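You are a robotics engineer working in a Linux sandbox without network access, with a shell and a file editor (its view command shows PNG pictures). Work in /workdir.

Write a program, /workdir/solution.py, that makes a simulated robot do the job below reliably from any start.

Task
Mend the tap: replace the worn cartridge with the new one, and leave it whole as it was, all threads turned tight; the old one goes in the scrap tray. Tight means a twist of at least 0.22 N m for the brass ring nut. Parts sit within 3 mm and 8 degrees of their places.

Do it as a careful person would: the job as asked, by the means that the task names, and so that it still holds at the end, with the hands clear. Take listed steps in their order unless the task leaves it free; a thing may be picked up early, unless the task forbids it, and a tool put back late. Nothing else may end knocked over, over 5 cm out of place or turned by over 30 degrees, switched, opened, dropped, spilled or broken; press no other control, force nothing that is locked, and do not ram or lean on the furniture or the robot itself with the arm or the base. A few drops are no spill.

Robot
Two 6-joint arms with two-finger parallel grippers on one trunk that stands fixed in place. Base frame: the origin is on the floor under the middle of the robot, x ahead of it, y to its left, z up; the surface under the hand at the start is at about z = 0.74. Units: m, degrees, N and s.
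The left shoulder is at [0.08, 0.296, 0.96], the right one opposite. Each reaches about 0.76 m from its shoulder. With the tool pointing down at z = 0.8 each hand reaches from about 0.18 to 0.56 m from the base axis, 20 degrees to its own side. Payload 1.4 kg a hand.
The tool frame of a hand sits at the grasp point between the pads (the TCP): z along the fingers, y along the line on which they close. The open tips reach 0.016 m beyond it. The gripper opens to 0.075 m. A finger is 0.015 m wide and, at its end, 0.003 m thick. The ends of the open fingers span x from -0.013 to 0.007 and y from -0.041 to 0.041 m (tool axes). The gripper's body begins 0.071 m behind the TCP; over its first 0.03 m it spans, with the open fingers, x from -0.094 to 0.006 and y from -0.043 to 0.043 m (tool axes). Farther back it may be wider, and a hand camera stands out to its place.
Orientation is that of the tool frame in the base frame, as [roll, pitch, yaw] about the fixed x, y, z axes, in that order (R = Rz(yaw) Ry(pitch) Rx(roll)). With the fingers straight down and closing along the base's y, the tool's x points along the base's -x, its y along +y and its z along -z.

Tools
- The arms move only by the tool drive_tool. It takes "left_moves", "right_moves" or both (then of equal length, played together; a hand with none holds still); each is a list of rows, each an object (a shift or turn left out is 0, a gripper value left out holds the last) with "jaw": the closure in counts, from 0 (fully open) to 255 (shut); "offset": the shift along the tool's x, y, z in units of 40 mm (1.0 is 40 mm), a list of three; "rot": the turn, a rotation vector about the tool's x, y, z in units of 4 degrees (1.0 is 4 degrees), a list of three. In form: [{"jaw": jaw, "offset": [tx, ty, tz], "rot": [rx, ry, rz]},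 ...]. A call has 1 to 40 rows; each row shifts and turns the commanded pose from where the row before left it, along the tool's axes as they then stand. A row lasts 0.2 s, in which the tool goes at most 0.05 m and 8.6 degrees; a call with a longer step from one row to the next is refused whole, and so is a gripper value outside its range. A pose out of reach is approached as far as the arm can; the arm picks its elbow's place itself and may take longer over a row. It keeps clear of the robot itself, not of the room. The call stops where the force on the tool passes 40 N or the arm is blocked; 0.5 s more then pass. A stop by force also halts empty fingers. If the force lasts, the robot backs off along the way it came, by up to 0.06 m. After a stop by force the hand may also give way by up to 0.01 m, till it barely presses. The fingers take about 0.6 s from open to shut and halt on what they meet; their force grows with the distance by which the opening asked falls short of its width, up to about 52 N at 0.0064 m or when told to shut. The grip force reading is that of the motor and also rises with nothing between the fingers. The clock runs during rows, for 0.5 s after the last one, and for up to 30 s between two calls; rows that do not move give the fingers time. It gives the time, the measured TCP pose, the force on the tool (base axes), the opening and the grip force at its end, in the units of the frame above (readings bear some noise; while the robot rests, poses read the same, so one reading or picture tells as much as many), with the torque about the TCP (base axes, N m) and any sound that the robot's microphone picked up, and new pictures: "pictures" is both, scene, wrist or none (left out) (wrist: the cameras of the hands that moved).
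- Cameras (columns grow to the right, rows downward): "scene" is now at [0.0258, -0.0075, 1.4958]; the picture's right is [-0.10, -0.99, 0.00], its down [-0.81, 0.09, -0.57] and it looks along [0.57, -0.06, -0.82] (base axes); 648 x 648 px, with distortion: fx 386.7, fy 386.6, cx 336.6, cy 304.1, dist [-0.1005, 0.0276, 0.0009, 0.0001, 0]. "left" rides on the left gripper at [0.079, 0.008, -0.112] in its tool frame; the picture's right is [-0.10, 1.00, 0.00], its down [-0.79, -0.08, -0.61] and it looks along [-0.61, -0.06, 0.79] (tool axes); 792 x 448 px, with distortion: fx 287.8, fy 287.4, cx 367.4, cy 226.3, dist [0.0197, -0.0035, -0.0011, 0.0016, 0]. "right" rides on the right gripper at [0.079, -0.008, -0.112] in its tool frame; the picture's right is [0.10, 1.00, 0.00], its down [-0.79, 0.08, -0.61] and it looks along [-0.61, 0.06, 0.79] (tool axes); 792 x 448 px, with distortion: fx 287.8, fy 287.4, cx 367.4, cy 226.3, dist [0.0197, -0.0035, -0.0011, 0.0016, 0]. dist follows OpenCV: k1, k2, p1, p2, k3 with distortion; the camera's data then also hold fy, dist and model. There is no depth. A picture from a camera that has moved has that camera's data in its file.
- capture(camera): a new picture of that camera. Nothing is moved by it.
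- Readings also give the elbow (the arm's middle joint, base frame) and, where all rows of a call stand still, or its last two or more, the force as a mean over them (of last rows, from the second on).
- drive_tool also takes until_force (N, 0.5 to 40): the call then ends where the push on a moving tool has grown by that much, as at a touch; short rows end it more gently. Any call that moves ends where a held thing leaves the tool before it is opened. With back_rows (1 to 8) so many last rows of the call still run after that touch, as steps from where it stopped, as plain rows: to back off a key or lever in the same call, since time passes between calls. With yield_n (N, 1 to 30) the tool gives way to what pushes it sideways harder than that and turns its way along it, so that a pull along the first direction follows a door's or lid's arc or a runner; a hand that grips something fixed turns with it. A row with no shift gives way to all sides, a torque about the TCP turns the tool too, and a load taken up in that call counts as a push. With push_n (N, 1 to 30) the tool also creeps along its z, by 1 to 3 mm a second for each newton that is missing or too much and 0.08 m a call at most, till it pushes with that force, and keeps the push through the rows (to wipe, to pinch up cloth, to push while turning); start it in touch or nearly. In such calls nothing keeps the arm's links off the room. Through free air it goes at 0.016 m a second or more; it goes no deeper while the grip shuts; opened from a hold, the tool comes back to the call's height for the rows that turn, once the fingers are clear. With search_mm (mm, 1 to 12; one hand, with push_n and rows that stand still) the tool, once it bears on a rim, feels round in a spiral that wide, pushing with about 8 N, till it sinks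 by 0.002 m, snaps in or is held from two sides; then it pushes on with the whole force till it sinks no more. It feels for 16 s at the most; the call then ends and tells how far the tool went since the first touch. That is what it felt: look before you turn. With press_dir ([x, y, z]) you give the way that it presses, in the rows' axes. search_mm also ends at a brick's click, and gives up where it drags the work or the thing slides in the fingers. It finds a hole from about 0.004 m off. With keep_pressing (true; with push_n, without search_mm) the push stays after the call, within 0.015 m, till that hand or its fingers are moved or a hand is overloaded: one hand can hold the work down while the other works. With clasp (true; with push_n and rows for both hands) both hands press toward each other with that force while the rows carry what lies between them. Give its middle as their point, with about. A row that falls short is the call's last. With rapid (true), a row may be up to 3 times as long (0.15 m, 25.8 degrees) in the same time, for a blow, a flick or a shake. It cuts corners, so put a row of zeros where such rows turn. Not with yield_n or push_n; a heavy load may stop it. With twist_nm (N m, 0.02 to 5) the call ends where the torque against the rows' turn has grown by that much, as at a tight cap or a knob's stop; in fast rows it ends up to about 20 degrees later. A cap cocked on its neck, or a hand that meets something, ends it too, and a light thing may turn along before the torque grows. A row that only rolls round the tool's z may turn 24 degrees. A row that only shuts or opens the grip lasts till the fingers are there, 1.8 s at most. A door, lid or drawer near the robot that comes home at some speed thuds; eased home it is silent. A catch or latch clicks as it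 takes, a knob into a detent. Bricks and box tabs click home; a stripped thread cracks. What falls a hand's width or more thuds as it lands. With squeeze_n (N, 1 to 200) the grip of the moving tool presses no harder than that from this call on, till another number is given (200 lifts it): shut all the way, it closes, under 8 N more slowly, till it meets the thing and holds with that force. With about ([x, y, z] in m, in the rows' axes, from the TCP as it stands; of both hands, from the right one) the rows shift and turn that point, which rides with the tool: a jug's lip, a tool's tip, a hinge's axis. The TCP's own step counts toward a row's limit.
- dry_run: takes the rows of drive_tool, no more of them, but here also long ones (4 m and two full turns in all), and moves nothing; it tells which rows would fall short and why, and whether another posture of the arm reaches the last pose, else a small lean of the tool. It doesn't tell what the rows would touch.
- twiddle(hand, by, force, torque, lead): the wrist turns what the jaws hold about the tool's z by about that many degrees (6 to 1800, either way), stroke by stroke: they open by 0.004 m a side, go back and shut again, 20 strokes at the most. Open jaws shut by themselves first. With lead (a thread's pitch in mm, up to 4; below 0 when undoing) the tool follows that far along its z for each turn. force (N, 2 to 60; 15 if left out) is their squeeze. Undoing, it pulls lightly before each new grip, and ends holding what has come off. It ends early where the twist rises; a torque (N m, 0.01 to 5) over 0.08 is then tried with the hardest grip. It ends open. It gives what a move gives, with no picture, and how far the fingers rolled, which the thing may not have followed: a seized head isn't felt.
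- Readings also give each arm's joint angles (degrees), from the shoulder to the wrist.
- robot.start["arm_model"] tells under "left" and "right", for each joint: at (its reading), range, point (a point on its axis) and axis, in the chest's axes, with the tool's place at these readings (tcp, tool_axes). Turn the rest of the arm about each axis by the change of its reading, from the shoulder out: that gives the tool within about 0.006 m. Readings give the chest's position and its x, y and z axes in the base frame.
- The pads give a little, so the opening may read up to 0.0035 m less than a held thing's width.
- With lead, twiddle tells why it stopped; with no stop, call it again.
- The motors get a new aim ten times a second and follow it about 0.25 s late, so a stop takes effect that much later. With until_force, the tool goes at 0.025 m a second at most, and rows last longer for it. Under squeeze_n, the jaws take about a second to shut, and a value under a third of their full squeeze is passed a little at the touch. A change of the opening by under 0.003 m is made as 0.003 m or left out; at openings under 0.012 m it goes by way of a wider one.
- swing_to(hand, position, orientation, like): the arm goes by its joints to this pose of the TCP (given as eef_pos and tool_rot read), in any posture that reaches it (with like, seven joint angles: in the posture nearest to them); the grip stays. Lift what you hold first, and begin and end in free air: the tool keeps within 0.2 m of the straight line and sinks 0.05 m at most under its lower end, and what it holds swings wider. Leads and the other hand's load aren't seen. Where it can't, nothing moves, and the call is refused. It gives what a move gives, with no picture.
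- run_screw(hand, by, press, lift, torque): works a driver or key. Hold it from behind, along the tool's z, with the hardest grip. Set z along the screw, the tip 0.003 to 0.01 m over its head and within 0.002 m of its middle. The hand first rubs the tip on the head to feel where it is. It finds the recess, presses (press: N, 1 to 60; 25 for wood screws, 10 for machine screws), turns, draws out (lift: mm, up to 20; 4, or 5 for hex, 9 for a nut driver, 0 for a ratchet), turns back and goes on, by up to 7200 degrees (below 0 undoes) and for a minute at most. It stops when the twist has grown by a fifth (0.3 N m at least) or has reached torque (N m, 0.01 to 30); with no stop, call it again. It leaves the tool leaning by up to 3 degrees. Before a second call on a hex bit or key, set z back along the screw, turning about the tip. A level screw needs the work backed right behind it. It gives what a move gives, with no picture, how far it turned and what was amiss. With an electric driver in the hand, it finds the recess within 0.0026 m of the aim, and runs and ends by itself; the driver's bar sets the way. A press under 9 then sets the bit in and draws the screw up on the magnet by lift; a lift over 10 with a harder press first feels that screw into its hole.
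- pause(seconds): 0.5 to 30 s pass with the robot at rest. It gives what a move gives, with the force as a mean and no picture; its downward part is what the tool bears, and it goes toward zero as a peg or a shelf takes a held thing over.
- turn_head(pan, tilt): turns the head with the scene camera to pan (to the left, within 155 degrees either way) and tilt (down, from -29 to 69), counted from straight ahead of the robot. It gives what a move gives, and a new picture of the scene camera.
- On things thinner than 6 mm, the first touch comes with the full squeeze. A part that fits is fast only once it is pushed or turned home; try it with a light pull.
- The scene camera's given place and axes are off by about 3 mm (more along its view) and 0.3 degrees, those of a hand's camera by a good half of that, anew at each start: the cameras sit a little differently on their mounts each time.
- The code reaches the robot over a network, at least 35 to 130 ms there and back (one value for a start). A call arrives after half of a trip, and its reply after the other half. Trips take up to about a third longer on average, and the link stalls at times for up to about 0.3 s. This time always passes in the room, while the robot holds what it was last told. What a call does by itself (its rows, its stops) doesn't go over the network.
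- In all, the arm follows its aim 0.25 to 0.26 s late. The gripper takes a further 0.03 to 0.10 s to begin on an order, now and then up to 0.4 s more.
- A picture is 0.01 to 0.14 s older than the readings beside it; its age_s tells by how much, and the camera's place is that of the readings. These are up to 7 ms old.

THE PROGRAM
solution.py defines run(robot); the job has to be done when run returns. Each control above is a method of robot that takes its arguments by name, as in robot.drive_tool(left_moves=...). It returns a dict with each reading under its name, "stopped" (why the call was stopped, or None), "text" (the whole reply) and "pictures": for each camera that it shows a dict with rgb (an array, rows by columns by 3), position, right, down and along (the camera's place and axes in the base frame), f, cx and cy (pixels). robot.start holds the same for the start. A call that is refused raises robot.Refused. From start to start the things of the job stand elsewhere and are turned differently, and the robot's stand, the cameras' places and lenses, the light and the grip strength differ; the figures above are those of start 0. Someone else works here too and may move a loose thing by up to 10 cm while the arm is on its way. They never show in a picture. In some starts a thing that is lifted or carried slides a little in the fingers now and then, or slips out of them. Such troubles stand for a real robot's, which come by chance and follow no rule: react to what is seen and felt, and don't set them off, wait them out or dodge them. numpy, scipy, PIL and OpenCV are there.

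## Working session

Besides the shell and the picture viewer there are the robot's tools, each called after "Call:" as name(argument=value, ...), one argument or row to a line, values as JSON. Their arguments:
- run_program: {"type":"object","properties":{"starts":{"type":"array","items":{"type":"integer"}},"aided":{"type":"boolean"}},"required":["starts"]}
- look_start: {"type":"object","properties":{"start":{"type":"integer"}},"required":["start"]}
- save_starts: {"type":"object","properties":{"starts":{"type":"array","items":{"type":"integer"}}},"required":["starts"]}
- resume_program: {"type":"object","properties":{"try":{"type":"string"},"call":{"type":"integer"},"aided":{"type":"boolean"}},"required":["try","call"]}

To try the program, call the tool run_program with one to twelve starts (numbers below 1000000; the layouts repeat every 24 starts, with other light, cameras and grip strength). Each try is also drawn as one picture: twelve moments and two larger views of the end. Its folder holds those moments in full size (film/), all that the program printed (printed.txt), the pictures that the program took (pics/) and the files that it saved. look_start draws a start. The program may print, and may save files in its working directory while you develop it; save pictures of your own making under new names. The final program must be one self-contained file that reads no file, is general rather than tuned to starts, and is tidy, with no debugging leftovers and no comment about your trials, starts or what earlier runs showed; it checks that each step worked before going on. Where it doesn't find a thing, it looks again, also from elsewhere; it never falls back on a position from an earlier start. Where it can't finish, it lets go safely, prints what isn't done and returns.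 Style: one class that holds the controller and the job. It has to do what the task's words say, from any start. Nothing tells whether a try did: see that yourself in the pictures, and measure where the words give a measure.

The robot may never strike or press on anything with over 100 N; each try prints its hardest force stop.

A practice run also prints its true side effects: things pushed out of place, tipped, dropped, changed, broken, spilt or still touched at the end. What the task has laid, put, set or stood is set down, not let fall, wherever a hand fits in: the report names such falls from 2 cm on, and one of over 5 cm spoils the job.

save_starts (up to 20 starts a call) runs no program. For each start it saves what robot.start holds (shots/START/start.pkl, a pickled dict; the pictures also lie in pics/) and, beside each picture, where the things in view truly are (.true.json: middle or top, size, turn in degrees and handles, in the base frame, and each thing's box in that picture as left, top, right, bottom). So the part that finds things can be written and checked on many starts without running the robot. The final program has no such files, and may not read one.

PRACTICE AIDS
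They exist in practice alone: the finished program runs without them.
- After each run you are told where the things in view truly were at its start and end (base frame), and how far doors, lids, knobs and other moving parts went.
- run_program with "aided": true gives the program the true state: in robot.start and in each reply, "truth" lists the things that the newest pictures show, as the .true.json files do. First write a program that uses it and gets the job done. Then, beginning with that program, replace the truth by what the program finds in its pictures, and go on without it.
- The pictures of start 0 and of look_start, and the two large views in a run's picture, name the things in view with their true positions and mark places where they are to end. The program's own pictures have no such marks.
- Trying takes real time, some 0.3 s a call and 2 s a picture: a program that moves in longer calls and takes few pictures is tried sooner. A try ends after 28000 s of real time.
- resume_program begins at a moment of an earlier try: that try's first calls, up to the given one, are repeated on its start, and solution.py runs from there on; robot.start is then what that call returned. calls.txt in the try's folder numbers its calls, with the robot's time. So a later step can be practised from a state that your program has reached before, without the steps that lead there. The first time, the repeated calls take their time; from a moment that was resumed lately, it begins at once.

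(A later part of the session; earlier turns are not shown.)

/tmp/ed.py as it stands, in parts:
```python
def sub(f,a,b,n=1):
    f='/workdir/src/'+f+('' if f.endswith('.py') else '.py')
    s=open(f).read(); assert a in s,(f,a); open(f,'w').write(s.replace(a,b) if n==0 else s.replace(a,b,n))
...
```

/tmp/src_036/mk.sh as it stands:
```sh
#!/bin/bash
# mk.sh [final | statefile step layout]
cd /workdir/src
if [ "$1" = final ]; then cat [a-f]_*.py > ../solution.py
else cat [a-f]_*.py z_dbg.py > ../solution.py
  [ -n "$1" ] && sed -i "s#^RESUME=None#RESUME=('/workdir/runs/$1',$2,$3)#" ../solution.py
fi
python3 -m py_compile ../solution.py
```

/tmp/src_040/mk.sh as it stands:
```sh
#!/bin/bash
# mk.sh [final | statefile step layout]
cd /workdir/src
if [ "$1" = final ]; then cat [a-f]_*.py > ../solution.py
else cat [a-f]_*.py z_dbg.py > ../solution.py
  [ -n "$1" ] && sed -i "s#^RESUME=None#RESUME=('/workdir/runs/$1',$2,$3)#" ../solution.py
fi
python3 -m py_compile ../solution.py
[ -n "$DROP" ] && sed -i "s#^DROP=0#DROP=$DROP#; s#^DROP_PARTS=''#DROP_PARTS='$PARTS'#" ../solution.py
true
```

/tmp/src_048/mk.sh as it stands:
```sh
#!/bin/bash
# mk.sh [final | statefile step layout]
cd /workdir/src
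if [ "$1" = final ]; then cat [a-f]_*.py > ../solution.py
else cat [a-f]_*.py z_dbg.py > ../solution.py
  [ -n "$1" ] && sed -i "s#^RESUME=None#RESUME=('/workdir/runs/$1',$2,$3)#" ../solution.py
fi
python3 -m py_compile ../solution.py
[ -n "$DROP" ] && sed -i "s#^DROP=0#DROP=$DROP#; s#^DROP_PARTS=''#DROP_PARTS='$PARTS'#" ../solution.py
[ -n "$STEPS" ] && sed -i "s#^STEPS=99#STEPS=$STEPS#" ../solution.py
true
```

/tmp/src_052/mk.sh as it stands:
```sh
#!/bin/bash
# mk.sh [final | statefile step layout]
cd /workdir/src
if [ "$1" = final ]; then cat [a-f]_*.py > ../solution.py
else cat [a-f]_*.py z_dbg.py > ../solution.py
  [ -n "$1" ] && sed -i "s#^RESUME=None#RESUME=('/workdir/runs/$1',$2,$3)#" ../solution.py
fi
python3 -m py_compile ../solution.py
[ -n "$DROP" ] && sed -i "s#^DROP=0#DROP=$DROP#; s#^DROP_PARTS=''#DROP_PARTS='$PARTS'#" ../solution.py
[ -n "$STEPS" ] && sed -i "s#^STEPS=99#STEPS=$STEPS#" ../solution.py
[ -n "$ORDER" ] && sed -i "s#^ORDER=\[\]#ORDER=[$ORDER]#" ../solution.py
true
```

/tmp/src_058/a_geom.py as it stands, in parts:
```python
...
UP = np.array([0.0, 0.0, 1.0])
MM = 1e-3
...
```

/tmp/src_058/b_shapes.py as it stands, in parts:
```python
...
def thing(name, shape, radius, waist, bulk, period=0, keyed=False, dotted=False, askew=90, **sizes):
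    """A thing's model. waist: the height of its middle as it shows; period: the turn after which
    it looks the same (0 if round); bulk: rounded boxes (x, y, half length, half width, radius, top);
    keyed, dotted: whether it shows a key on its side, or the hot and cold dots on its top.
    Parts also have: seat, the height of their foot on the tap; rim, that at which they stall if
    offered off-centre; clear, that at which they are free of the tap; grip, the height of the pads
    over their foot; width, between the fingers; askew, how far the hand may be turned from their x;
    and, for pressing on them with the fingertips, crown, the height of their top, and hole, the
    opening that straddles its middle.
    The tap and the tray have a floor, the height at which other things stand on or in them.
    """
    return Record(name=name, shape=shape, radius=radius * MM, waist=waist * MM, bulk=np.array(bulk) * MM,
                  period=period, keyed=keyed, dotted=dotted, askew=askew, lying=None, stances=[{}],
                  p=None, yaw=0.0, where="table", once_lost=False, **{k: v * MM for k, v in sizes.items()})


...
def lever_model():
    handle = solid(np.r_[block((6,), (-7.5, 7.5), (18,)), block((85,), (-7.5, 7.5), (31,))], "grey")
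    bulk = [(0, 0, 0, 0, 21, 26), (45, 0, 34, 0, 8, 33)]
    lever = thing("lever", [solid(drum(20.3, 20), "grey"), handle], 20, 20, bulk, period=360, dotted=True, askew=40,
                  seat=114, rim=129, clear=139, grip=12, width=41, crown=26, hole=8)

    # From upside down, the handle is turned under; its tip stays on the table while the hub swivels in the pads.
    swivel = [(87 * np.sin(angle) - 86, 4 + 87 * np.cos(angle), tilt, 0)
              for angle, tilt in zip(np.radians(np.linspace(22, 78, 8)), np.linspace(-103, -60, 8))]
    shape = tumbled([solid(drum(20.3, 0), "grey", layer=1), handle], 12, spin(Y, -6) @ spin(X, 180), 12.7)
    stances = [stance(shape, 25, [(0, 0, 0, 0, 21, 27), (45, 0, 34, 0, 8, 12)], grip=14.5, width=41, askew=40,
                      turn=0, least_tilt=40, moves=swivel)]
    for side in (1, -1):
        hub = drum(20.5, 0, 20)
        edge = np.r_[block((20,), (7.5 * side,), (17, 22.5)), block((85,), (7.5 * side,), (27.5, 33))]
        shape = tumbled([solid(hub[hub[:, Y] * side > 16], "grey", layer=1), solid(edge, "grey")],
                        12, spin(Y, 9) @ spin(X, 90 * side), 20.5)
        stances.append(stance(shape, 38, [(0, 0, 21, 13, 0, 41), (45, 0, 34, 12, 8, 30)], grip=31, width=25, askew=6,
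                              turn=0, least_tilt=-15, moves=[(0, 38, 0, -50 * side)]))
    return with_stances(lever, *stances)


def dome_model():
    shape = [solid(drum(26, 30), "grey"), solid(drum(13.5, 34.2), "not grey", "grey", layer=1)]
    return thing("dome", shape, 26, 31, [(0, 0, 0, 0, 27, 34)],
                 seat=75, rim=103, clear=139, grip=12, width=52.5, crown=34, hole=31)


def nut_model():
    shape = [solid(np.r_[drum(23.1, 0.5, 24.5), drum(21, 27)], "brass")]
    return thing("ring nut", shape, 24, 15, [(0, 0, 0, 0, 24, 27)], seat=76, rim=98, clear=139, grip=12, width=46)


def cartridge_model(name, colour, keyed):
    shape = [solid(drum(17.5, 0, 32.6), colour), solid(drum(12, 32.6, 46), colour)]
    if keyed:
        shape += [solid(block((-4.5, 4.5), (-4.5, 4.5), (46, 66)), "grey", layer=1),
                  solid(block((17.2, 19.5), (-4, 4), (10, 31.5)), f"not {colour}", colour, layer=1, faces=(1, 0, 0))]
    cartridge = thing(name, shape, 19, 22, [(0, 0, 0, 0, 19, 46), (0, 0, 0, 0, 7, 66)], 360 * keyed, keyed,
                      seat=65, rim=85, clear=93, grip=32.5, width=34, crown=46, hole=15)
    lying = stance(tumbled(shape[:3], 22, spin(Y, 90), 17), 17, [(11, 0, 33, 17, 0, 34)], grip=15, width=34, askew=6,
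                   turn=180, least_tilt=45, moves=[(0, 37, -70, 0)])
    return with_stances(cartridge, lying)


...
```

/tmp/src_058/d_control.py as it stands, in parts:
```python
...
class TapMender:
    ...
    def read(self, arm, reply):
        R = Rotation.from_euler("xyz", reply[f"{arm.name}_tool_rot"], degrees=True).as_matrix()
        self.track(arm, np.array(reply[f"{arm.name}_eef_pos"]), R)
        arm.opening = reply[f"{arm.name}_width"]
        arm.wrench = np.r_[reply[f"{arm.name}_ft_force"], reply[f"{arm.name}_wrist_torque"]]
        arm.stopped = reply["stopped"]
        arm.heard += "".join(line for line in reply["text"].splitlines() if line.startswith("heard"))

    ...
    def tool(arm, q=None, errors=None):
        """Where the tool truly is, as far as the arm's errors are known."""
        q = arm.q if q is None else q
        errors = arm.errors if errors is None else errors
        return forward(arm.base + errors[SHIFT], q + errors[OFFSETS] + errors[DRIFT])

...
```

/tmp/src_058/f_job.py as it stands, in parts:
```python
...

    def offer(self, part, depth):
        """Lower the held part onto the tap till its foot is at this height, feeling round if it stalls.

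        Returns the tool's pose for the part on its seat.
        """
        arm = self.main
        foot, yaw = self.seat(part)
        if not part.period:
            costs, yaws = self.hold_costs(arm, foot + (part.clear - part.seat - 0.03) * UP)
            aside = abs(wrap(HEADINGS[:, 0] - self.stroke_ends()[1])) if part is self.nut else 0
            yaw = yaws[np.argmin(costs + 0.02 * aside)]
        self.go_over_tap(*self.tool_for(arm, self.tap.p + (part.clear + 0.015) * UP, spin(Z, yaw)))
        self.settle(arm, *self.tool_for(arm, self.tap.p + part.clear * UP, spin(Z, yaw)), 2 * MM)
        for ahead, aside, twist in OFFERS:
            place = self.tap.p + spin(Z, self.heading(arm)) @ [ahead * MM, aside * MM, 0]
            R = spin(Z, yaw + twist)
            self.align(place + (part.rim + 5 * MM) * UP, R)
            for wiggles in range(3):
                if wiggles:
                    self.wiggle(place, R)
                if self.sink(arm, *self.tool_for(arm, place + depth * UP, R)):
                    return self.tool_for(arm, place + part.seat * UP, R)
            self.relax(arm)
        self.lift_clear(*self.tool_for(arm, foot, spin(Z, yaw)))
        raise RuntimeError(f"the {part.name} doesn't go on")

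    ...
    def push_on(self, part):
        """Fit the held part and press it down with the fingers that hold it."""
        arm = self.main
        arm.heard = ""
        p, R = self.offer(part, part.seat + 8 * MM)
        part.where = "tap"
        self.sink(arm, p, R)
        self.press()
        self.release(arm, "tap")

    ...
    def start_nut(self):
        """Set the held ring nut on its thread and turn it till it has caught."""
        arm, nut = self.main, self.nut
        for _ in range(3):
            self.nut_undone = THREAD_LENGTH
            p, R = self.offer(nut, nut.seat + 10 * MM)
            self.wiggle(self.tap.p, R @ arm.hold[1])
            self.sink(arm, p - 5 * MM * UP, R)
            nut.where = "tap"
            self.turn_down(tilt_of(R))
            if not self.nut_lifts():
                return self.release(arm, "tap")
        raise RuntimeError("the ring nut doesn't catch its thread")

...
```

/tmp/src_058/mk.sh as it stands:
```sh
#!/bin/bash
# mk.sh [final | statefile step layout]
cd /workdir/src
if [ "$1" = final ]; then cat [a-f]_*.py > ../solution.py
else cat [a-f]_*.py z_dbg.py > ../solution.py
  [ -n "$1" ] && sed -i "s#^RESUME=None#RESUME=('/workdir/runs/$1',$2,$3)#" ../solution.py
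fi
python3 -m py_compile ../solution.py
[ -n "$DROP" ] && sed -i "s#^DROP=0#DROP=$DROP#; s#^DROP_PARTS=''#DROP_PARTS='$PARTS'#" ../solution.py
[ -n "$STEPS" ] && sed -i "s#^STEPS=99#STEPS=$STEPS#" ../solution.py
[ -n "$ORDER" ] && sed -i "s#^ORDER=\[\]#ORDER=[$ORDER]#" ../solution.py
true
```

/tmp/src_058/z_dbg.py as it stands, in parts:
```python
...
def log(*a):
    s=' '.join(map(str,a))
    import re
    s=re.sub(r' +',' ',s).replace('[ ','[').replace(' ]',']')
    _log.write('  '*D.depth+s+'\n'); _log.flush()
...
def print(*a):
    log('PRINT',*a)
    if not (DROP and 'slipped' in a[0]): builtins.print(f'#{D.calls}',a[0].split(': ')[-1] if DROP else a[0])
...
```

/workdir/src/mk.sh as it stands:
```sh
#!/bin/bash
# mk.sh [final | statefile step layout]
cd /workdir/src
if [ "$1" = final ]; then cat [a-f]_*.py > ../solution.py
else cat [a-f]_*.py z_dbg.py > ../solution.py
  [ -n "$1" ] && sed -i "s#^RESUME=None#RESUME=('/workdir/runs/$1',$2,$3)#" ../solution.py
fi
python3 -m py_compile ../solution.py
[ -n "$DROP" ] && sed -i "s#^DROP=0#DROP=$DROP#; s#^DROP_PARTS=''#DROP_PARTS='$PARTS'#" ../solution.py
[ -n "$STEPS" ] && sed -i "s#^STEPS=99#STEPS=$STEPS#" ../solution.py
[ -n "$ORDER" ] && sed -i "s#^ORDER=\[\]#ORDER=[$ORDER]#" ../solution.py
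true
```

```bash
cd /workdir; cat > /tmp/st.py <<'E'
import re,glob,sys,numpy as np
for pat in sys.argv[1:]:
  for d in sorted(glob.glob('/workdir/runs/'+pat)):
    try: L=open(d+'/log.txt').read().split('\n')
    except: continue
    i=0
    while i<len(L):
        m=re.search(r'> offer\((lever|dome|new cartridge),',L[i])
        if m:
            name=m.group(1); j=i+1; held=None; tool=None; seq=[]; na=0; err=None;slide=None
            while j<len(L) and not re.search(r'release\(|PRINT|> put_on|> offer',L[j]):
                l=L[j]
                if '> align' in l: na+=1
                mm=re.search(r'sight_held.* x \[([^\]]*)\]',l)
                if mm: slide=np.array(mm.group(1).split(),float)
                mm=re.search(r'sight_tap.* p \[([^\]]*)\]',l)
                if mm: tool=np.array(mm.group(1).split(),float)
                mm=re.search(r'held at \[([^\]]*)\](?: ERR \[([^\]]*)\].*tilt (\S+))?',l)
                if mm: held=np.array(mm.group(1).split(),float); dz=tool[2]-held[2]; err=(mm.group(2),mm.group(3))
                mm=re.search(r'(sink|push|wiggle)\(([^)]*)\) (True|False)? ?#.* p\[([^\]]*)\]',l)
                if mm and held is not None:
                    z=float(mm.group(4).split()[2])-dz-{'lever':114,'dome':75,'new cartridge':65}[name]
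                    seq.append(f"{mm.group(1)[0]}{(mm.group(3) or '')[:1]}{z:.0f}")
                if 'snap' in l: seq.append('SNAP')
                j+=1
            top='TOP' if j+1<len(L) and 'press_on_top' in L[j+1] else ''
            if slide is not None: print(d[-12:],name[:5],'al',na,'slide',np.round(slide[2]),'err',err,' '.join(seq[-9:]),top,'PRINT' if j<len(L) and 'PRINT' in L[j] else '')
        i+=1
E
python3 /tmp/st.py '048*' '059*' | grep lever | cut -c1-150; python3 /tmp/st.py '04[128]*' '059*' | grep -v lever | awk '$4>1 || $6<-3 || /TOP|PRINT/' | cut -c1-150
```

```text
048_start100 lever al 1 slide 0.0 err ('1.6 2.3 1.9', '0.4/1') sT4 sF2 p0 p-0 SNAP p-2  
048_start101 lever al 1 slide -2.0 err ('1.3 2.1 -0.9', '0.1/0') sT9 sT-1 p-2 SNAP p-3  
/048_start70 lever al 1 slide -5.0 err ('1.5 -0.8 -1.', '0.2/3') sT8 sT-0 p-6 p-8 SNAP p-10  
/048_start84 lever al 1 slide -1.0 err ('0.4 0.4 0.3', '0.5/2') sT8 sT1 p-1 SNAP p-3  
/048_start86 lever al 1 slide -2.0 err ('1.4 2.6 -0.9', '0.2/0') sF14 w12 sT2 sT1 p-2 p-3 SNAP p-4  
/048_start89 lever al 1 slide -2.0 err ('1.1 1.5 -2.', '0.2/0') sT9 sT-1 p-2 p-3 p-4 SNAP p-5  
/048_start90 lever al 1 slide -3.0 err ('0.9 -0.7 -4.7', '0.3/1') sT8 sT-2 p-5 SNAP p-7  
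/048_start93 lever al 1 slide 0.0 err ('1.4 0.9 -1.1', '0.1/0') sT8 sT1 p-1 p-2 p-2 SNAP p-3  
/048_start95 lever al 1 slide -4.0 err ('0.9 -0. 1.2', '0.1/3') sT4 sT0 p-3 p-4 SNAP p-5  
/048_start97 lever al 1 slide -2.0 err ('1.6 1.9 -0.9', '0.4/0') sT7 sT0 p-1 p-2 p-3 p-4 SNAP p-6  
/048_start98 lever al 1 slide 3.0 err ('1.7 2.2 1.8', '0.0/1') sT7 sF3 p0 p-1 SNAP p-3  
059_start108 lever al 1 slide -1.0 err ('1.2 0.2 -2.3', '0.2/1') sT8 sT-1 p-2 p-3 SNAP p-4  
059_start109 lever al 1 slide 2.0 err ('0.7 3. 0.8', '0.1/1') sT4 sF2 p0 p-1 SNAP p-3  
059_start110 lever al 1 slide -0.0 err ('1.4 3.4 1.2', '0.3/1') sT6 sT1 p-1 p-2 SNAP p-4  
059_start111 lever al 1 slide -1.0 err ('0.2 0.7 -1.8', '0.2/1') sT6 sT0 p-2 p-3 SNAP p-5  
059_start112 lever al 1 slide -1.0 err ('1. 2.3 -0.6', '0.3/1') sT9 sT1 p-2 p-3 SNAP p-4  
059_start113 lever al 1 slide -3.0 err ('1.9 0.7 -3.2', '0.4/1') sT9 sT-1 p-3 p-3 p-4 SNAP p-5  
059_start114 lever al 1 slide -2.0 err ('1.6 0. -3.1', '0.1/1') sT8 sT0 p-4 p-5 p-7 SNAP p-8  
059_start115 lever al 1 slide 1.0 err ('0.7 3. 0.9', '0.1/1') sT8 sF1 p1 p-1 SNAP p-3  
059_start116 lever al 1 slide -1.0 err ('1.4 2.1 0.3', '0.4/0') sT7 sF1 p-1 SNAP p-4  
059_start117 lever al 1 slide 0.0 err ('0.8 2.5 0.9', '0.0/1') sT9 sF2 p1 p0 SNAP p-1  
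059_start118 lever al 1 slide -6.0 err ('1.5 -3.1 -2.2', '0.4/3') sF10 w9 sT9 sF9 p8 p7 p6 p4 p2 TOP 
059_start118 lever al 1 slide -2.0 err ('1.2 -0.9 -4.4', '0.1/1') sT8 sT-1 p-5 p-7 p-8 SNAP p-10  
059_start119 lever al 1 slide -1.0 err ('0.8 0.9 -2.', '0.1/0') sT5 sT0 p-1 p-2 p-3 SNAP p-4  
/041_start71 new c al 1 slide -2.0 err ('1.4 -0.3 -2.3', '0.1/0') sT8 sF5 p1 p-3 p-3 p-4 p-4  
/041_start72 new c al 1 slide -2.0 err ('1.6 0.4 -1.8', '0.0/1') sT8 sF4 p2 p-2 p-6 p-7 p-8  
/041_start73 new c al 1 slide 1.0 err ('1.8 0.4 -2.7', '0.4/1') sT8 sF3 p-0 p-4 p-6 p-7 p-8  
/041_start74 new c al 1 slide 2.0 err ('-1.5 0.8 0.4', '0.5/0') sF19 w8 sT8 sF6 p6 p-0 p-1 p-5 p-8  
/041_start76 new c al 1 slide -2.0 err ('1.6 0.7 -2.5', '0.1/1') sT6 sF5 p4 p0 p-2 p-5 p-6  
/041_start77 new c al 1 slide -2.0 err ('1.2 1.1 -2.9', '0.2/0') sF17 w5 sT5 sF4 p2 p-2 p-4 p-5 p-6  
/041_start78 new c al 1 slide -2.0 err ('1.5 -1.8 -2.1', '0.2/1') sT6 sF5 p4 p-1 p-2 p-4 p-6  
/041_start78 dome al 2 slide 2.0 err ('0.5 -0.5 -1.6', '0.0/0') w27 sF26 sT8 sT0 p-1 p-2 p-2 SNAP p-4  
/041_start79 new c al 1 slide -1.0 err ('1.2 -0. -2.1', '0.4/1') sT8 sF5 p4 p-2 p-4 p-5 p-5  
/041_start80 new c al 1 slide -2.0 err ('1.3 0.2 -1.3', '0.3/0') sT6 sF3 p0 p-4 p-7 p-10 p-13  
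/041_start81 new c al 1 slide -1.0 err ('1.1 1.2 -3.7', '0.7/0')   PRINT
/041_start81 new c al 1 slide -2.0 err ('1.5 -0.7 -2.8', '0.1/1') sT7 sF3 p2 p-4 p-7 p-9 p-10  
/041_start82 new c al 1 slide 2.0 err ('-0.5 0. -0.5', '0.4/0') sT7 sF5 p4 p0 p-1 p-4 p-6  
/041_start83 new c al 1 slide -1.0 err ('1.7 0.1 -1.4', '0.4/1') sT7 sF4 p-0 p-4 p-4 p-5 p-7  
/042_start84 new c al 1 slide -0.0 err ('0.2 -0.4 -1.4', '0.0/0') sT5 sF4 p2 p-1 p-4 p-4 p-7  
/042_start85 new c al 1 slide -0.0 err ('2. 0.3 -3.', '0.0/1') sT6 sF4 p3 p-2 p-5 p-6 p-8  
/042_start86 new c al 1 slide -2.0 err ('1.6 1.1 -2.3', '0.1/1') sT6 sF4 p4 p-2 p-3 p-6 p-7  
/042_start87 new c al 1 slide -0.0 err ('1.4 1.4 -2.5', '0.3/1') sT9 sF4 p4 p-1 p-2 p-5 p-5  
/042_start88 new c al 1 slide -1.0 err ('0.8 0.6 -2.2', '0.1/1') sT8 sF5 p4 p-1 p-2 p-5 p-6  
/042_start89 new c al 1 slide -2.0 err ('1.1 0.1 -2.5', '0.3/0') sF17 w5 sT5 sF4 p4 p-1 p-4 p-4 p-5  
/042_start89 dome al 2 slide 3.0 err ('-1. 1.4 0.', '0.3/0') sF27 w16 sT7 sT1 p0 p-0 p-1 SNAP p-2  
/042_start90 new c al 1 slide -1.0 err ('0.7 0.1 -2.4', '0.2/0') sT8 sF4 p3 p-2 p-6 p-7 p-8  
/042_start91 new c al 1 slide -3.0 err ('1.8 0.6 -3.1', '0.0/1') sT9 sF3 p2 p-3 p-6 p-7 p-8  
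/042_start91 dome al 2 slide 3.0 err ('-1.1 2.1 1.2', '0.2/1') sF28 sF27 w16 sT8 sF1 p-0 p-1 SNAP p-2  
/042_start92 new c al 1 slide -2.0 err ('1.5 0.4 -2.4', '0.1/1') sT8 sF4 p3 p-2 p-3 p-6 p-8  
/042_start94 new c al 1 slide -1.0 err ('1.5 0.2 -2.1', '0.3/1') sT5 sT1 p-2 p-6 p-8 p-9 p-11  
/042_start99 new c al 1 slide -1.0 err ('1.6 0.7 -1.6', '0.2/1') sT8 sF4 p3 p-0 p-4 p-6 p-10  
048_start100 new c al 1 slide -2.0 err ('1.7 -0.1 -2.1', '0.1/1') sT7 sT0 p0 p-3 p-3 p-4 p-5  
048_start101 new c al 1 slide -3.0 err ('1.1 0.4 -2.8', '0.0/0') sT8 sT0 p-2 p-5 p-5 p-5 p-6  
/048_start70 new c al 1 slide -2.0 err ('1.6 0.6 -2.', '0.1/1') sT7 sF5 p2 p-3 p-5 p-8 p-10  
/048_start84 new c al 1 slide 1.0 err ('0.6 -0.2 -1.6', '0.1/0') sT7 sF4 p2 p-2 p-4 p-5 p-6  
/048_start86 new c al 1 slide -3.0 err ('1.5 1.3 -2.5', '0.1/1') sT8 sF4 p4 p1 p-3 p-5 p-8  
/048_start86 dome al 2 slide 2.0 err ('-0.3 1.6 0.4', '0.3/1') sF26 sF27 w17 sT8 sT1 p0 p-2 SNAP p-3  
/048_start89 new c al 1 slide -2.0 err ('1. 0.4 -1.9', '0.3/0') sT8 sF5 p4 p-1 p-4 p-4 p-5  
/048_start90 new c al 1 slide -1.0 err ('1.1 -0.6 -2.1', '0.0/1') sT6 sF4 p2 p-2 p-6 p-7 p-8  
/048_start93 new c al 1 slide -1.0 err ('2.9 -1.1 -4.7', '0.3/0') sT7 sF2 p1 p-3 p-6 p-6 p-7  
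/048_start95 new c al 1 slide -2.0 err ('0.9 0.7 -2.', '0.1/0') sT5 sF4 p3 p-1 p-4 p-4 p-5  
/048_start96 new c al 1 slide -2.0 err ('0.9 0.5 -1.2', '0.0/0') sT5 sF4 p2 p-4 p-6 p-7 p-9  
/048_start97 new c al 1 slide 2.0 err ('1.4 -0.8 -1.8', '0.9/1') sT9 sF4 p3 p-3 p-7 p-9 p-11  
/048_start98 new c al 1 slide 0.0 err ('2. -0.5 -1.5', '0.3/1') sT6 sF4 p2 p-2 p-6 p-9 p-3  
059_start108 new c al 1 slide 2.0 err ('1.4 -0.8 -1.4', '0.2/0') sT6 sF6 p5 p-1 p-3 p-4 p-7  
059_start109 new c al 1 slide -0.0 err ('2.1 -0.2 -3.7', '0.2/1') sT5 sF3 p2 p-3 p-6 p-7 p-9  
059_start110 new c al 1 slide -2.0 err ('1.7 0.7 -2.3', '0.1/1') sT5 sF4 p3 p-2 p-5 p-6 p-7  
059_start111 new c al 1 slide -0.0 err ('1.2 1.9 -1.9', '0.2/1') sT9 sF5 p5 p3 p-1 p-3 p-4  
059_start112 new c al 1 slide -2.0 err ('1.2 0.1 -2.2', '0.3/0') sT7 sF4 p3 p-2 p-5 p-5 p-6  
059_start113 new c al 1 slide -2.0 err ('1.8 0.1 -2.8', '0.2/1') sT9 sF3 p0 p-3 p-4 p-4 p-5  
059_start113 dome al 2 slide 2.0 err ('-0. 0.6 0.7', '0.2/1') sF28 sF26 w12 sT8 sF0 p0 p-0 SNAP p-2  
059_start114 new c al 1 slide -2.0 err ('1.7 -0.9 -2.7', '0.2/0') sT6 sF2 p-1 p-5 p-6 p-6 p-8  
059_start115 new c al 1 slide -2.0 err ('1.5 0.3 -2.5', '0.3/1') sT9 sF2 p-2 p-6 p-6 p-7 p-8  
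059_start115 dome al 2 slide 3.0 err ('-1.4 1. 0.5', '0.3/0') sF28 sF28 w13 sT5 sF1 p-0 p-1 SNAP p-3  
059_start116 new c al 1 slide -3.0 err ('1.7 1.1 -2.5', '0.1/1') sT7 sF4 p2 p-3 p-6 p-7 p-9  
059_start117 new c al 1 slide 1.0 err ('-0.2 0.2 -1.', '0.4/0') sT6 sF6 p5 p0 p-3 p-4 p-7  
059_start118 new c al 1 slide 0.0 err ('1.7 0.7 -1.2', '0.3/1') sT8 sT0 p-2 p-5 p-6 p-7 p-9  
059_start119 new c al 1 slide -2.0 err ('2.4 0.1 -3.', '0.1/1') sT7 sF4 p4 p1 p-2 p-5 p-5  
```

```bash
cd /workdir; python3 - <<'E'
exec(open('/tmp/ed.py').read())
sub('b_shapes.py',"""Parts also have: seat, the height of their foot on the tap; rim, that at which they stall if
    offered off-centre; clear, that at which they are free of the tap; grip, the height of the pads
    over their foot; width, between the fingers; askew, how far the hand may be turned from their x;
    and, for pressing on them with the fingertips, crown, the height of their top, and hole, the
    opening that straddles its middle.""","""Parts also have: seat, the height of their foot on the tap; engaged, that to which they slide on
    freely; rim, that at which they stall if offered off-centre; clear, that at which they are free of
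    the tap; grip, the height of the pads over their foot; width, between the fingers; askew, how far
    the hand may be turned from their x; and, for pressing on them with the fingertips, crown, the
    height of their top, and hole, the opening that straddles its middle.""")
sub('b_shapes.py',"seat=114, rim","seat=114, engaged=119, rim")
sub('b_shapes.py',"seat=75, rim","seat=75, engaged=83, rim")
sub('b_shapes.py',"[(0, 0, 0, 0, 24, 27)], seat=76, rim","[(0, 0, 0, 0, 24, 27)],\n                 seat=76, engaged=86, rim")
sub('b_shapes.py',"seat=65, rim","seat=65, engaged=73, rim")
sub('f_job.py',"def offer(self, part, depth):","def offer(self, part):")
sub('f_job.py',"till its foot is at this height, feeling","till it is engaged, feeling")
sub('f_job.py',"place + depth * UP","place + part.engaged * UP")
sub('f_job.py',"self.offer(part, part.seat + 8 * MM)","self.offer(part)")
sub('f_job.py',"self.offer(nut, nut.seat + 10 * MM)","self.offer(nut)")
E
sed -i 's/> offer\\((lever|dome|new cartridge),/> offer\\((lever|dome|new cartridge)/' /tmp/st.py
cat runs/0{39,40,41,42,48,59}*/log.txt | grep "PRINT.*slipped" | sed 's/.*while //' | sort | uniq -c; ls -d runs/0{39,40,41,42,48,59}* | wc -l; cat src/drops
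```

```text
      3 fitting the lever: the lever slipped out of the fingers
      4 fitting the new cartridge: the new cartridge slipped out of the fingers
      4 fitting the ring nut: the ring nut slipped out of the fingers
      2 scrapping the worn cartridge: the worn cartridge slipped out of the fingers
      2 taking the dome off: the dome slipped out of the fingers
      8 taking the lever off: the lever slipped out of the fingers
      7 taking the ring nut off: the ring nut slipped out of the fingers
      1 taking the worn cartridge off: the worn cartridge slipped out of the fingers
55
#!/usr/bin/env python3
# drops <run glob>: what became of each dropped part
exec(open('/workdir/src/lib.py').read())
import sys,re
np.set_printoptions(precision=0)
for d in sorted(glob.glob('/workdir/runs/'+sys.argv[1])):
    r=Run(os.path.basename(d)); L=open(d+'/log.txt').read().split('\n'); tap=r.looks[-1]['tap'].p
    for i,s in enumerate(L):
        m=re.search(r'Setback while (.*): the (.*) slipped',s)
        if not m: continue
        call=re.search(r'#(\d+)',L[i+1])
        pics=[int(x) for t in L[i:] for x in re.findall(r'pic (\d+)',t)]
        land=next((t for l in r.looks if pics and l['pic']>=pics[0] and (t:=truth_of(l['truth'],m[2]))),None)
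        at=next((re.search(r'\[.*\]',t)[0] for t in L[max(i-4,0):i] if 'INJECT' in t),'natural')
        print(d[-11:],'#'+(call[1] if call else '?'),m[1][:6],m[2],at,'->',*(((land[0]-tap)*1e3,'yaw',round(land[1]),'tilt',land[2]) if land else ['unseen']))
    print(d[-11:],[s for s in L if 'PRINT' in s][-1][:60])
```

```bash
cd /workdir; src/drops '0[345]*' 2>/dev/null | grep -E "ring nut|dome" | grep -v "PRINT" | cut -c1-140
```

```text
(no output)
```

```bash
cd /workdir; for r in $(grep -l "the \(ring nut\|dome\) slipped" runs/*/log.txt | cut -d/ -f2); do src/drops $r 2>&1 | grep -E "ring nut|dome|Error" | grep -v PRINT | cut -c1-140; done
```

```text
033_start22 #506 fittin ring nut natural -> [-158.   10.    0.] yaw -71 tilt 0
TypeError: 'NoneType' object is not subscriptable
TypeError: 'NoneType' object is not subscriptable
TypeError: 'NoneType' object is not subscriptable
038_start63 #173 taking ring nut natural -> [  47. -177.    0.] yaw 71 tilt 0
TypeError: 'NoneType' object is not subscriptable
039_start64 #114 taking ring nut [-0. 2.5 85.7] -> [ 1. -3. 81.] yaw -32 tilt 0
039_start65 #131 taking ring nut [-1.5 2.6 89.9] -> [-7.  0. 83.] yaw -29 tilt 11
039_start66 #70 taking dome [2.7 -1.5 105.2] -> [-7. -3. 76.] yaw -92 tilt 0
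039_start68 #50 taking dome [-1.5 0.2 144.3] -> [365. 178.   0.] yaw 93 tilt 180
039_start69 #300 fittin ring nut [0.7 0.2 152.] -> [-4.  3. 82.] yaw -31 tilt 15
041_start72 #115 taking ring nut natural -> [-2. -3. 81.] yaw -22 tilt 16
042_start84 #249 fittin ring nut natural -> [-165.  244.    0.] yaw -132 tilt 0
042_start86 #266 fittin ring nut natural -> [-160. -118.    0.] yaw -149 tilt 0
042_start88 #283 fittin ring nut natural -> [-91. 290.   0.] yaw -76 tilt 0
042_start94 #143 taking ring nut natural -> [-99.  33.   0.] yaw -93 tilt 0
048_start89 #126 taking ring nut natural -> [-159.  256.    0.] yaw -54 tilt 0
048_start93 #115 taking ring nut natural -> [-2. -3. 82.] yaw -21 tilt 12
048_start96 #169 taking ring nut natural -> [-104.  -68.    0.] yaw -132 tilt 0
```

```bash
cd /workdir; ORDER=0,1,7,1,2,6 DROP=1 PARTS="dome ring nut" src/mk.sh; grep -n "^RESUME\|^ORDER\|^STEPS\|^DROP" solution.py; grep -h SLIP runs/0{41,42,48,59}*/log.txt | python3 -c "
import sys,re,ast
print(sorted(round((min(p[2] for p in ast.literal_eval(l[l.index('[['):]))-0.74)*1e3) for l in sys.stdin))"
```

```text
1754:DROP=1
1755:DROP_PARTS='dome ring nut'
1858:RESUME=None
1859:STEPS=99
1860:ORDER=[0,1,7,1,2,6]
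[44, 84, 91, 92, 94, 95, 96, 97, 100, 101, 102, 102, 103, 104, 117, 154, 171, 191, 212, 263]
```

Call:
run_program(
  starts=[120,121,122,123,124,125,126,127],
  aided=true,
)

```text
start 120: the program ran to its end; ended at 973 s after 426 calls; force stops 0; side effects: none; picture: runs/060_start120/film.png
truly, at the start (base frame, m): new cartridge middle [0.59, 0.044, 0.773], turned 65.0 degrees; chrome dome middle [0.49, 0.2, 0.832], turned -90.0 degrees; tap lever middle [0.49, 0.168, 0.871], turned -90.0 degrees; scrap tray top [0.5, -0.272, 0.744], turned -105.0 degrees; scrap tray middle [0.5, -0.272, 0.755], turned -105.0 degrees; 60 mm tile wedge middle [0.305, -0.41, 0.746], turned -99.0 degrees
truly, at the end (base frame, m): new cartridge middle [0.59, 0.044, 0.773], turned 65.0 degrees; brass ring nut middle [0.49, 0.2, 0.83], turned -90.0 degrees; chrome dome middle [0.49, 0.201, 0.86], turned 142.0 degrees; tap lever middle [0.441, 0.378, 0.757], turned 10.0 degrees; worn cartridge middle [0.489, 0.2, 0.838], turned -90.0 degrees; scrap tray top [0.5, -0.272, 0.744], turned -105.0 degrees; 60 mm tile wedge middle [0.305, -0.41, 0.746], turned -99.0 degrees
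#122 the dome is nowhere to be seen
#157 the dome is nowhere to be seen
#203 the dome is nowhere to be seen
#238 the dome is nowhere to be seen
#284 the dome is nowhere to be seen
#319 the dome is nowhere to be seen
#354 the dome is nowhere to be seen
#389 the dome is nowhere to be seen
#424 the dome is nowhere to be seen
#426 fitting the dome; taking the dome off; taking the ring nut off; fitting the ring nut

start 121: the program ran to its end; ended at 2953 s after 2637 calls; force stops 1, the hardest at 46 N; side effects: none; picture: runs/060_start121/film.png
truly, at the start (base frame, m): new cartridge middle [0.37, -0.139, 0.773], turned -38.0 degrees; chrome dome middle [0.49, 0.2, 0.832], turned -90.0 degrees; tap lever middle [0.49, 0.168, 0.871], turned -90.0 degrees; scrap tray top [0.553, -0.171, 0.744], turned -129.0 degrees; 60 mm tile wedge middle [0.305, -0.41, 0.746], turned -99.0 degrees; scrap tray middle [0.553, -0.171, 0.755], turned -129.0 degrees
truly, at the end (base frame, m): 
#138 the dome can't be seen in the fingers
#235 the dome is nowhere to be seen
#259 the dome is nowhere to be seen
#668 the ring nut doesn't go on
#956 the ring nut doesn't go on
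#1208 the ring nut doesn't go on
#1494 the ring nut doesn't go on
#1773 the ring nut doesn't go on
#2041 the ring nut doesn't go on
#2341 the ring nut doesn't go on
#2624 the ring nut doesn't go on
#2637 fitting the ring nut

start 122: the program ran to its end; ended at 752 s after 446 calls; force stops 3, the hardest at 54 N; side effects: mt nut on the floor; picture: runs/060_start122/film.png
truly, at the start (base frame, m): new cartridge middle [0.45, -0.106, 0.773], turned -122.0 degrees; chrome dome middle [0.54, 0.3, 0.832], turned -90.0 degrees; tap lever middle [0.54, 0.268, 0.871], turned -90.0 degrees; scrap tray top [0.492, -0.274, 0.744], turned -99.0 degrees; 60 mm tile wedge middle [0.355, -0.31, 0.746], turned -99.0 degrees; scrap tray middle [0.492, -0.274, 0.755], turned -99.0 degrees
truly, at the end (base frame, m): new cartridge middle [0.45, -0.106, 0.773], turned -122.0 degrees; chrome dome middle [0.468, 0.16, 0.757], turned -13.0 degrees; tap lever middle [0.42, 0.43, 0.757], turned 0.0 degrees; worn cartridge middle [0.539, 0.3, 0.838], turned -90.0 degrees; scrap tray top [0.492, -0.274, 0.744], turned -99.0 degrees
#78 the left arm was stopped on its way
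#80 the left arm was stopped on its way
#82 the left arm was stopped on its way
#276 the ring nut is nowhere to be seen
#297 the ring nut is nowhere to be seen
#318 the ring nut is nowhere to be seen
#339 the ring nut is nowhere to be seen
#360 the ring nut is nowhere to be seen
#381 the ring nut is nowhere to be seen
#402 the ring nut is nowhere to be seen
#423 the ring nut is nowhere to be seen
#444 the ring nut is nowhere to be seen
#446 taking the ring nut off; fitting the ring nut

start 123: the program ran to its end; ended at 555 s after 262 calls; force stops 0; side effects: mt dome on the floor; picture: runs/060_start123/film.png
truly, at the start (base frame, m): new cartridge middle [0.574, -0.128, 0.773], turned 159.0 degrees; chrome dome middle [0.49, 0.25, 0.832], turned -90.0 degrees; tap lever middle [0.49, 0.218, 0.871], turned -90.0 degrees; scrap tray top [0.412, -0.284, 0.744], turned -91.0 degrees; scrap tray middle [0.412, -0.284, 0.755], turned -91.0 degrees; 60 mm tile wedge middle [0.305, -0.36, 0.746], turned -99.0 degrees; leaflet middle [0.752, -0.056, 0.873], turned -100.0 degrees
truly, at the end (base frame, m): new cartridge middle [0.574, -0.128, 0.773], turned 159.0 degrees; brass ring nut middle [0.49, 0.25, 0.83], turned -90.0 degrees; tap lever middle [0.428, 0.432, 0.757], turned 20.0 degrees; worn cartridge middle [0.489, 0.25, 0.838], turned -90.0 degrees; scrap tray top [0.412, -0.284, 0.744], turned -91.0 degrees; 60 mm tile wedge middle [0.305, -0.36, 0.746], turned -99.0 degrees
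#92 the dome is nowhere to be seen
#113 the dome is nowhere to be seen
#134 the dome is nowhere to be seen
#155 the dome is nowhere to be seen
#176 the dome is nowhere to be seen
#197 the dome is nowhere to be seen
#218 the dome is nowhere to be seen
#239 the dome is nowhere to be seen
#260 the dome is nowhere to be seen
#262 fitting the dome; taking the dome off; taking the ring nut off; fitting the ring nut

start 124: the program ran to its end; ended at 631 s after 322 calls; force stops 0; side effects: none; picture: runs/060_start124/film.png
truly, at the start (base frame, m): new cartridge middle [0.472, -0.116, 0.773], turned 128.0 degrees; chrome dome middle [0.49, 0.3, 0.832], turned -90.0 degrees; tap lever middle [0.49, 0.268, 0.871], turned -90.0 degrees; scrap tray top [0.455, 0.033, 0.744], turned -86.0 degrees; 60 mm tile wedge middle [0.305, -0.31, 0.746], turned -99.0 degrees; scrap tray middle [0.455, 0.033, 0.755], turned -86.0 degrees
truly, at the end (base frame, m): new cartridge middle [0.472, -0.116, 0.773], turned 128.0 degrees; brass ring nut middle [0.49, 0.3, 0.83], turned -89.0 degrees; chrome dome middle [0.492, 0.287, 0.852], turned -71.0 degrees; tap lever middle [0.394, 0.476, 0.757], turned 30.0 degrees; scrap tray top [0.455, 0.033, 0.744], turned -86.0 degrees; 60 mm tile wedge middle [0.305, -0.31, 0.746], turned -99.0 degrees
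#117 the dome is nowhere to be seen
#141 the dome is nowhere to be seen
#165 the dome is nowhere to be seen
#189 the dome is nowhere to be seen
#213 the dome is nowhere to be seen
#237 the dome is nowhere to be seen
#261 the dome is nowhere to be seen
#285 the dome is nowhere to be seen
#320 the dome is nowhere to be seen
#322 fitting the dome; taking the dome off; taking the ring nut off; fitting the ring nut

start 125: the program ran to its end; ended at 725 s after 374 calls; force stops 0; side effects: none; picture: runs/060_start125/film.png
truly, at the start (base frame, m): new cartridge middle [0.607, 0.148, 0.773], turned 115.0 degrees; chrome dome middle [0.49, 0.25, 0.832], turned -90.0 degrees; tap lever middle [0.49, 0.218, 0.871], turned -90.0 degrees; scrap tray top [0.56, -0.244, 0.744], turned -123.0 degrees; 60 mm tile wedge middle [0.305, -0.36, 0.746], turned -99.0 degrees; scrap tray middle [0.56, -0.244, 0.755], turned -123.0 degrees
truly, at the end (base frame, m): new cartridge middle [0.607, 0.148, 0.773], turned 115.0 degrees; brass ring nut middle [0.49, 0.25, 0.83], turned -90.0 degrees; chrome dome middle [0.498, 0.241, 0.852], turned -72.0 degrees; tap lever middle [0.425, 0.433, 0.757], turned 20.0 degrees; worn cartridge middle [0.489, 0.25, 0.838], turned -90.0 degrees; scrap tray top [0.56, -0.244, 0.744], turned -123.0 degrees; 60 mm tile wedge middle [0.305, -0.36, 0.746], turned -99.0 degrees
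#114 the dome is nowhere to be seen
#149 the dome is nowhere to be seen
#184 the dome is nowhere to be seen
#219 the dome is nowhere to be seen
#254 the dome is nowhere to be seen
#289 the dome is nowhere to be seen
#313 the dome is nowhere to be seen
#337 the dome is nowhere to be seen
#372 the dome is nowhere to be seen
#374 fitting the dome; taking the dome off; taking the ring nut off; fitting the ring nut

start 126: the program ran to its end; ended at 974 s after 479 calls; force stops 0; side effects: none; picture: runs/060_start126/film.png
truly, at the start (base frame, m): new cartridge middle [0.337, 0.238, 0.773], turned -105.0 degrees; chrome dome middle [0.49, 0.3, 0.832], turned -90.0 degrees; tap lever middle [0.49, 0.268, 0.871], turned -90.0 degrees; scrap tray top [0.438, -0.14, 0.744], turned -68.0 degrees; 60 mm tile wedge middle [0.305, -0.31, 0.746], turned -99.0 degrees; scrap tray middle [0.438, -0.14, 0.755], turned -68.0 degrees
truly, at the end (base frame, m): new cartridge middle [0.337, 0.238, 0.773], turned -105.0 degrees; brass ring nut middle [0.49, 0.3, 0.83], turned -90.0 degrees; chrome dome middle [0.478, 0.3, 0.851], turned -91.0 degrees; tap lever middle [0.411, 0.49, 0.757], turned 30.0 degrees; worn cartridge middle [0.489, 0.3, 0.838], turned -90.0 degrees; scrap tray top [0.438, -0.14, 0.744], turned -68.0 degrees; 60 mm tile wedge middle [0.305, -0.31, 0.746], turned -99.0 degrees
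#85 the dome is nowhere to be seen
#109 the dome is nowhere to be seen
#133 the dome is nowhere to be seen
#157 the dome is nowhere to be seen
#181 the dome is nowhere to be seen
#205 the dome is nowhere to be seen
#229 the dome is nowhere to be seen
#261 the dome is nowhere to be seen
#285 the dome is nowhere to be seen
#309 the dome is nowhere to be seen
#333 the dome is nowhere to be seen
#357 the dome is nowhere to be seen
#381 the dome is nowhere to be seen
#405 the dome is nowhere to be seen
#429 the dome is nowhere to be seen
#453 the dome is nowhere to be seen
#477 the dome is nowhere to be seen
#479 fitting the dome; taking the dome off; taking the ring nut off; fitting the ring nut

start 127: the program ran to its end; ended at 761 s after 399 calls; force stops 0; side effects: mt dome on the floor; picture: runs/060_start127/film.png
truly, at the start (base frame, m): new cartridge middle [0.529, 0.197, 0.773], turned 127.0 degrees; chrome dome middle [0.49, 0.35, 0.832], turned -90.0 degrees; tap lever middle [0.49, 0.318, 0.871], turned -90.0 degrees; scrap tray top [0.445, -0.191, 0.744], turned -54.0 degrees; 60 mm tile wedge middle [0.305, -0.26, 0.746], turned -99.0 degrees; scrap tray middle [0.445, -0.191, 0.755], turned -54.0 degrees
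truly, at the end (base frame, m): new cartridge middle [0.529, 0.197, 0.773], turned 127.0 degrees; brass ring nut middle [0.49, 0.35, 0.83], turned -90.0 degrees; tap lever middle [0.375, 0.529, 0.757], turned 40.0 degrees; worn cartridge middle [0.489, 0.35, 0.838], turned -90.0 degrees; scrap tray top [0.445, -0.191, 0.744], turned -54.0 degrees
#82 the dome is nowhere to be seen
#114 the dome is nowhere to be seen
#161 the dome is nowhere to be seen
#204 the dome is nowhere to be seen
#236 the dome is nowhere to be seen
#279 the dome is nowhere to be seen
#322 the dome is nowhere to be seen
#354 the dome is nowhere to be seen
#397 the dome is nowhere to be seen
#399 taking the dome off; fitting the dome; taking the dome off; taking the ring nut off; fitting the ring nut
```

```bash
cd /workdir; for r in runs/060*; do src/drops $(basename $r) 2>&1 | cut -c1-130; done
```

```text
60_start120 #54 taking dome [-1.7 -1.5 147.1] -> [-116. -238.    0.] yaw 110 tilt 180
60_start120 #87 fittin dome [-121.9 -237.3 75.2] -> [  0.   3. 103.] yaw 142 tilt 180
60_start120 PRINT Not done: fitting the dome; taking the dome off; takin
60_start121 #211 taking dome [1.3 1.5 107.4] -> [-6. -1. 88.] yaw -66 tilt 15
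60_start121 #279 taking dome natural -> [  -9. -226.    0.] yaw 176 tilt 180
60_start121 #361 taking ring nut [-0.4 3. 147.3] -> [ -97. -261.   72.] yaw 20 tilt 180
60_start121 #386 fittin ring nut [-95.8 -262.4 73.1] -> [ -57. -172.    0.] yaw 114 tilt 180
60_start121 #957 fittin ring nut natural -> [-140. -136.   74.] yaw 66 tilt 180
60_start121 PRINT Not done: fitting the ring nut
60_start122 #53 taking dome [-3.4 0.3 144.2] -> [ -27. -145.    0.] yaw -76 tilt 0
60_start122 #84 fittin dome natural -> [ -30. -158.    0.] yaw 14 tilt 0
60_start122 #190 taking dome [-2.8 -0. 144.3] -> [ -75. -148.    0.] yaw -13 tilt 0
60_start122 #254 taking ring nut [-1.8 0.7 143.2] -> unseen
60_start122 PRINT Not done: taking the ring nut off; fitting the ring nu
60_start123 #53 taking dome [-0.7 -0.7 144.9] -> [-124.  -90.    0.] yaw -104 tilt 0
60_start123 #71 fittin dome [-120.4 -86.6 72.5] -> [-1133. -1961.  -750.] yaw 59 tilt 90
60_start123 PRINT Not done: fitting the dome; taking the dome off; takin
60_start124 #56 taking dome [-1.9 -0.3 144.7] -> [-160.  245.    0.] yaw -23 tilt 0
60_start124 #81 fittin dome [0.3 -0.1 138.8] -> [ -7. -19.  81.] yaw -71 tilt 34
60_start124 PRINT Not done: fitting the dome; taking the dome off; takin
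60_start125 #90 fittin dome [-126.6 -153.2 75.7] -> [  6. -10.  80.] yaw -72 tilt 32
60_start125 PRINT Not done: fitting the dome; taking the dome off; takin
60_start126 #60 taking dome [0.4 -0.3 95.3] -> [-11.   2.  82.] yaw -91 tilt 33
60_start126 PRINT Not done: fitting the dome; taking the dome off; takin
60_start127 #50 taking dome [-1.4 -0.9 144.8] -> [-1789.  1033.  -748.] yaw -26 tilt 90
60_start127 PRINT Not done: taking the dome off; fitting the dome; takin
```

```bash
cd /workdir; grep -n -B14 -A4 "stopped on its way" runs/060_start122/log.txt | sed 's/ lead\[.*//; s/\[(.*)\]/[..]/' | cut -c1-190 | head -42; grep -n -B5 "!!.*stopped in.*force" runs/060_start121/log.txt | sed 's/ lead\[.*//; s/\[(.*)\]/[..]/' | cut -c1-190 | head -20
```

```text
74-      sight_tap(left) pic 15 True [..] x [-0.5 -1. 0.5 0.1 0.1 -0.] p [-23.3 -135.5 93.]
75-      sight_thing(dome,0.13,left) pic 15 True [..] [-22.2 -137.8 0.] -0 ERR [1.8 -0.8 0.] yaw 0.0 tilt 0.0/0
76-    settle(left,0.0025) True #61 t81.0 l p[-24.1 -138.9 57.6] h90 tl10.2,0.6 w74.9 F[-4.7 2.1 1.8] Tz0.03
77-    sight_thing(dome,0,left) pic 16 True [..] [-22.1 -137.8 0.] 3 ERR [1.9 -0.8 0.] yaw 0.0 tilt 0.0/0
78-    settle(left,0.0015) False #67 t85.7 l p[-20.2 -139.1 24.] h90 tl9.7,-0.3 w74.9 F[-3.2 0.5 7.6] Tz0.00
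79-    sight_thing(dome,0,left) pic 17 True [..] [-22.1 -137.2 0.] 1 ERR [1.9 -0.2 0.] yaw 0.0 tilt 0.0/0
80-    settle(left) False #73 t89.8 l p[-20.2 -138.9 23.8] h90 tl9.6,-0.5 w74.9 F[-0.9 -2.5 13.] Tz-0.01
81-    grasp(left,dome) #74 t91.6 l p[-18.4 -138.5 23.3] h89 tl9.8,-0.9 w53.8 F[-4.8 -1.3 12.6] Tz-0.18
82-    rise(left,0.0951) #76 t94.0 l p[-18.7 -136.8 28.4] h88 tl10.2,-0.1 w53.3 F[1.9 -3.3 -19.1] Tz-0.27
83-    sight_held(left) pic 18 True [..] hold [2. 0.1 26.4] x [-0. 1.3 -3.1 1.2 -0.2 0.4] ERR [0.3 3. 1.9] yaw 0.0 tilt 1.7/0
84-  > offer(dome) #77 t94.0
85-     carry zmax 363 room -9
86-    INJECT dome 11 18 [-17.7 -134. 1.9]
87-    !! 78 ['stopped in row 4 (left hand): the force on the tool passed its limit at 54 N (the readings are from after the stop); the commanded pose is now the mea']
88:PRINT Setback while fitting the dome: the left arm was stopped on its way
89-> recover() #78 t95.4
90-  rise(left,0.168) #79 t97.2 l p[-14.8 -135.3 72.] h87 tl10.6,2.1 w52.0 F[-9.1 1.4 -33.3] Tz-0.23
91-  > park(left,left) #79 t97.2
92-     carry zmax 256 room -9
93-    !! 80 ['stopped in row 2 (left hand): the force on the tool passed its limit at 43 N (the readings are from after the stop); the commanded pose is now the mea']
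94:PRINT Setback while fitting the dome: the left arm was stopped on its way
95-> recover() #80 t98.2
96-  !! 81 ['stopped in row 6 (left hand): the arm was blocked; the commanded pose is now the measured one']
97-  rise(left,0.168) #81 t100.3 l p[-13.5 -135.3 67.9] h87 tl11.0,3.5 w52.0 F[-0.9 0.6 -2.] Tz0.01
98-  > park(left,left) #81 t100.3
99-     carry zmax 256 room -8
100-    !! 82 ['stopped in row 6 (left hand): the force on the tool passed its limit at 40 N (the readings are from after the stop); the commanded pose is now the mea']
101:PRINT Setback while fitting the dome: the left arm was stopped on its way
102-> recover() #82 t102.3
103-  !! 83 ['stopped in row 6 (left hand): the arm was blocked; the commanded pose is now the measured one']
104-  rise(left,0.168) #83 t104.5 l p[-12.3 -133.1 68.9] h80 tl11.4,3.2 w52.0 F[-1.4 0.7 -1.8] Tz0.00
105-  > park(left,left) #83 t104.5
1093-      settle(left,0.0007) False #1259 t1506.5 l p[6. 0.8 136.8] h80 tl4.9,-2.2 w46.4 F[-0.1 1. 13.2] Tz-0.04
1094-      sight_held(left) pic 232 True [..] hold [3.6 0.8 18.8] x [-1. -0.8 1.3 0.1 -0. 0.3] ERR [3.3 -2. 5.7] yaw 0.0 tilt 2.1/179
1095-      sight_tap(left) pic 232 True [..] x [4.6 -0.3 4.1 0. -0.8 0.1] p [3.8 0.9 133.3]
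1096-       held at [3.1 -1.1 114.2] ERR [0.1 -2.1 2.2] yaw 0.0 tilt 1.3/179
1097-    sink(left) False #1262 t1508.3 l p[3.5 1.9 132.9] h80 tl4.7,-0.5 w46.4 F[1. 0.4 12.8] Tz-0.03
1098:    !! 1263 ['stopped in row 7 (left hand): the force on the tool passed its limit at 46 N (the readings are from after the stop); the commanded pose is now the mea']
```

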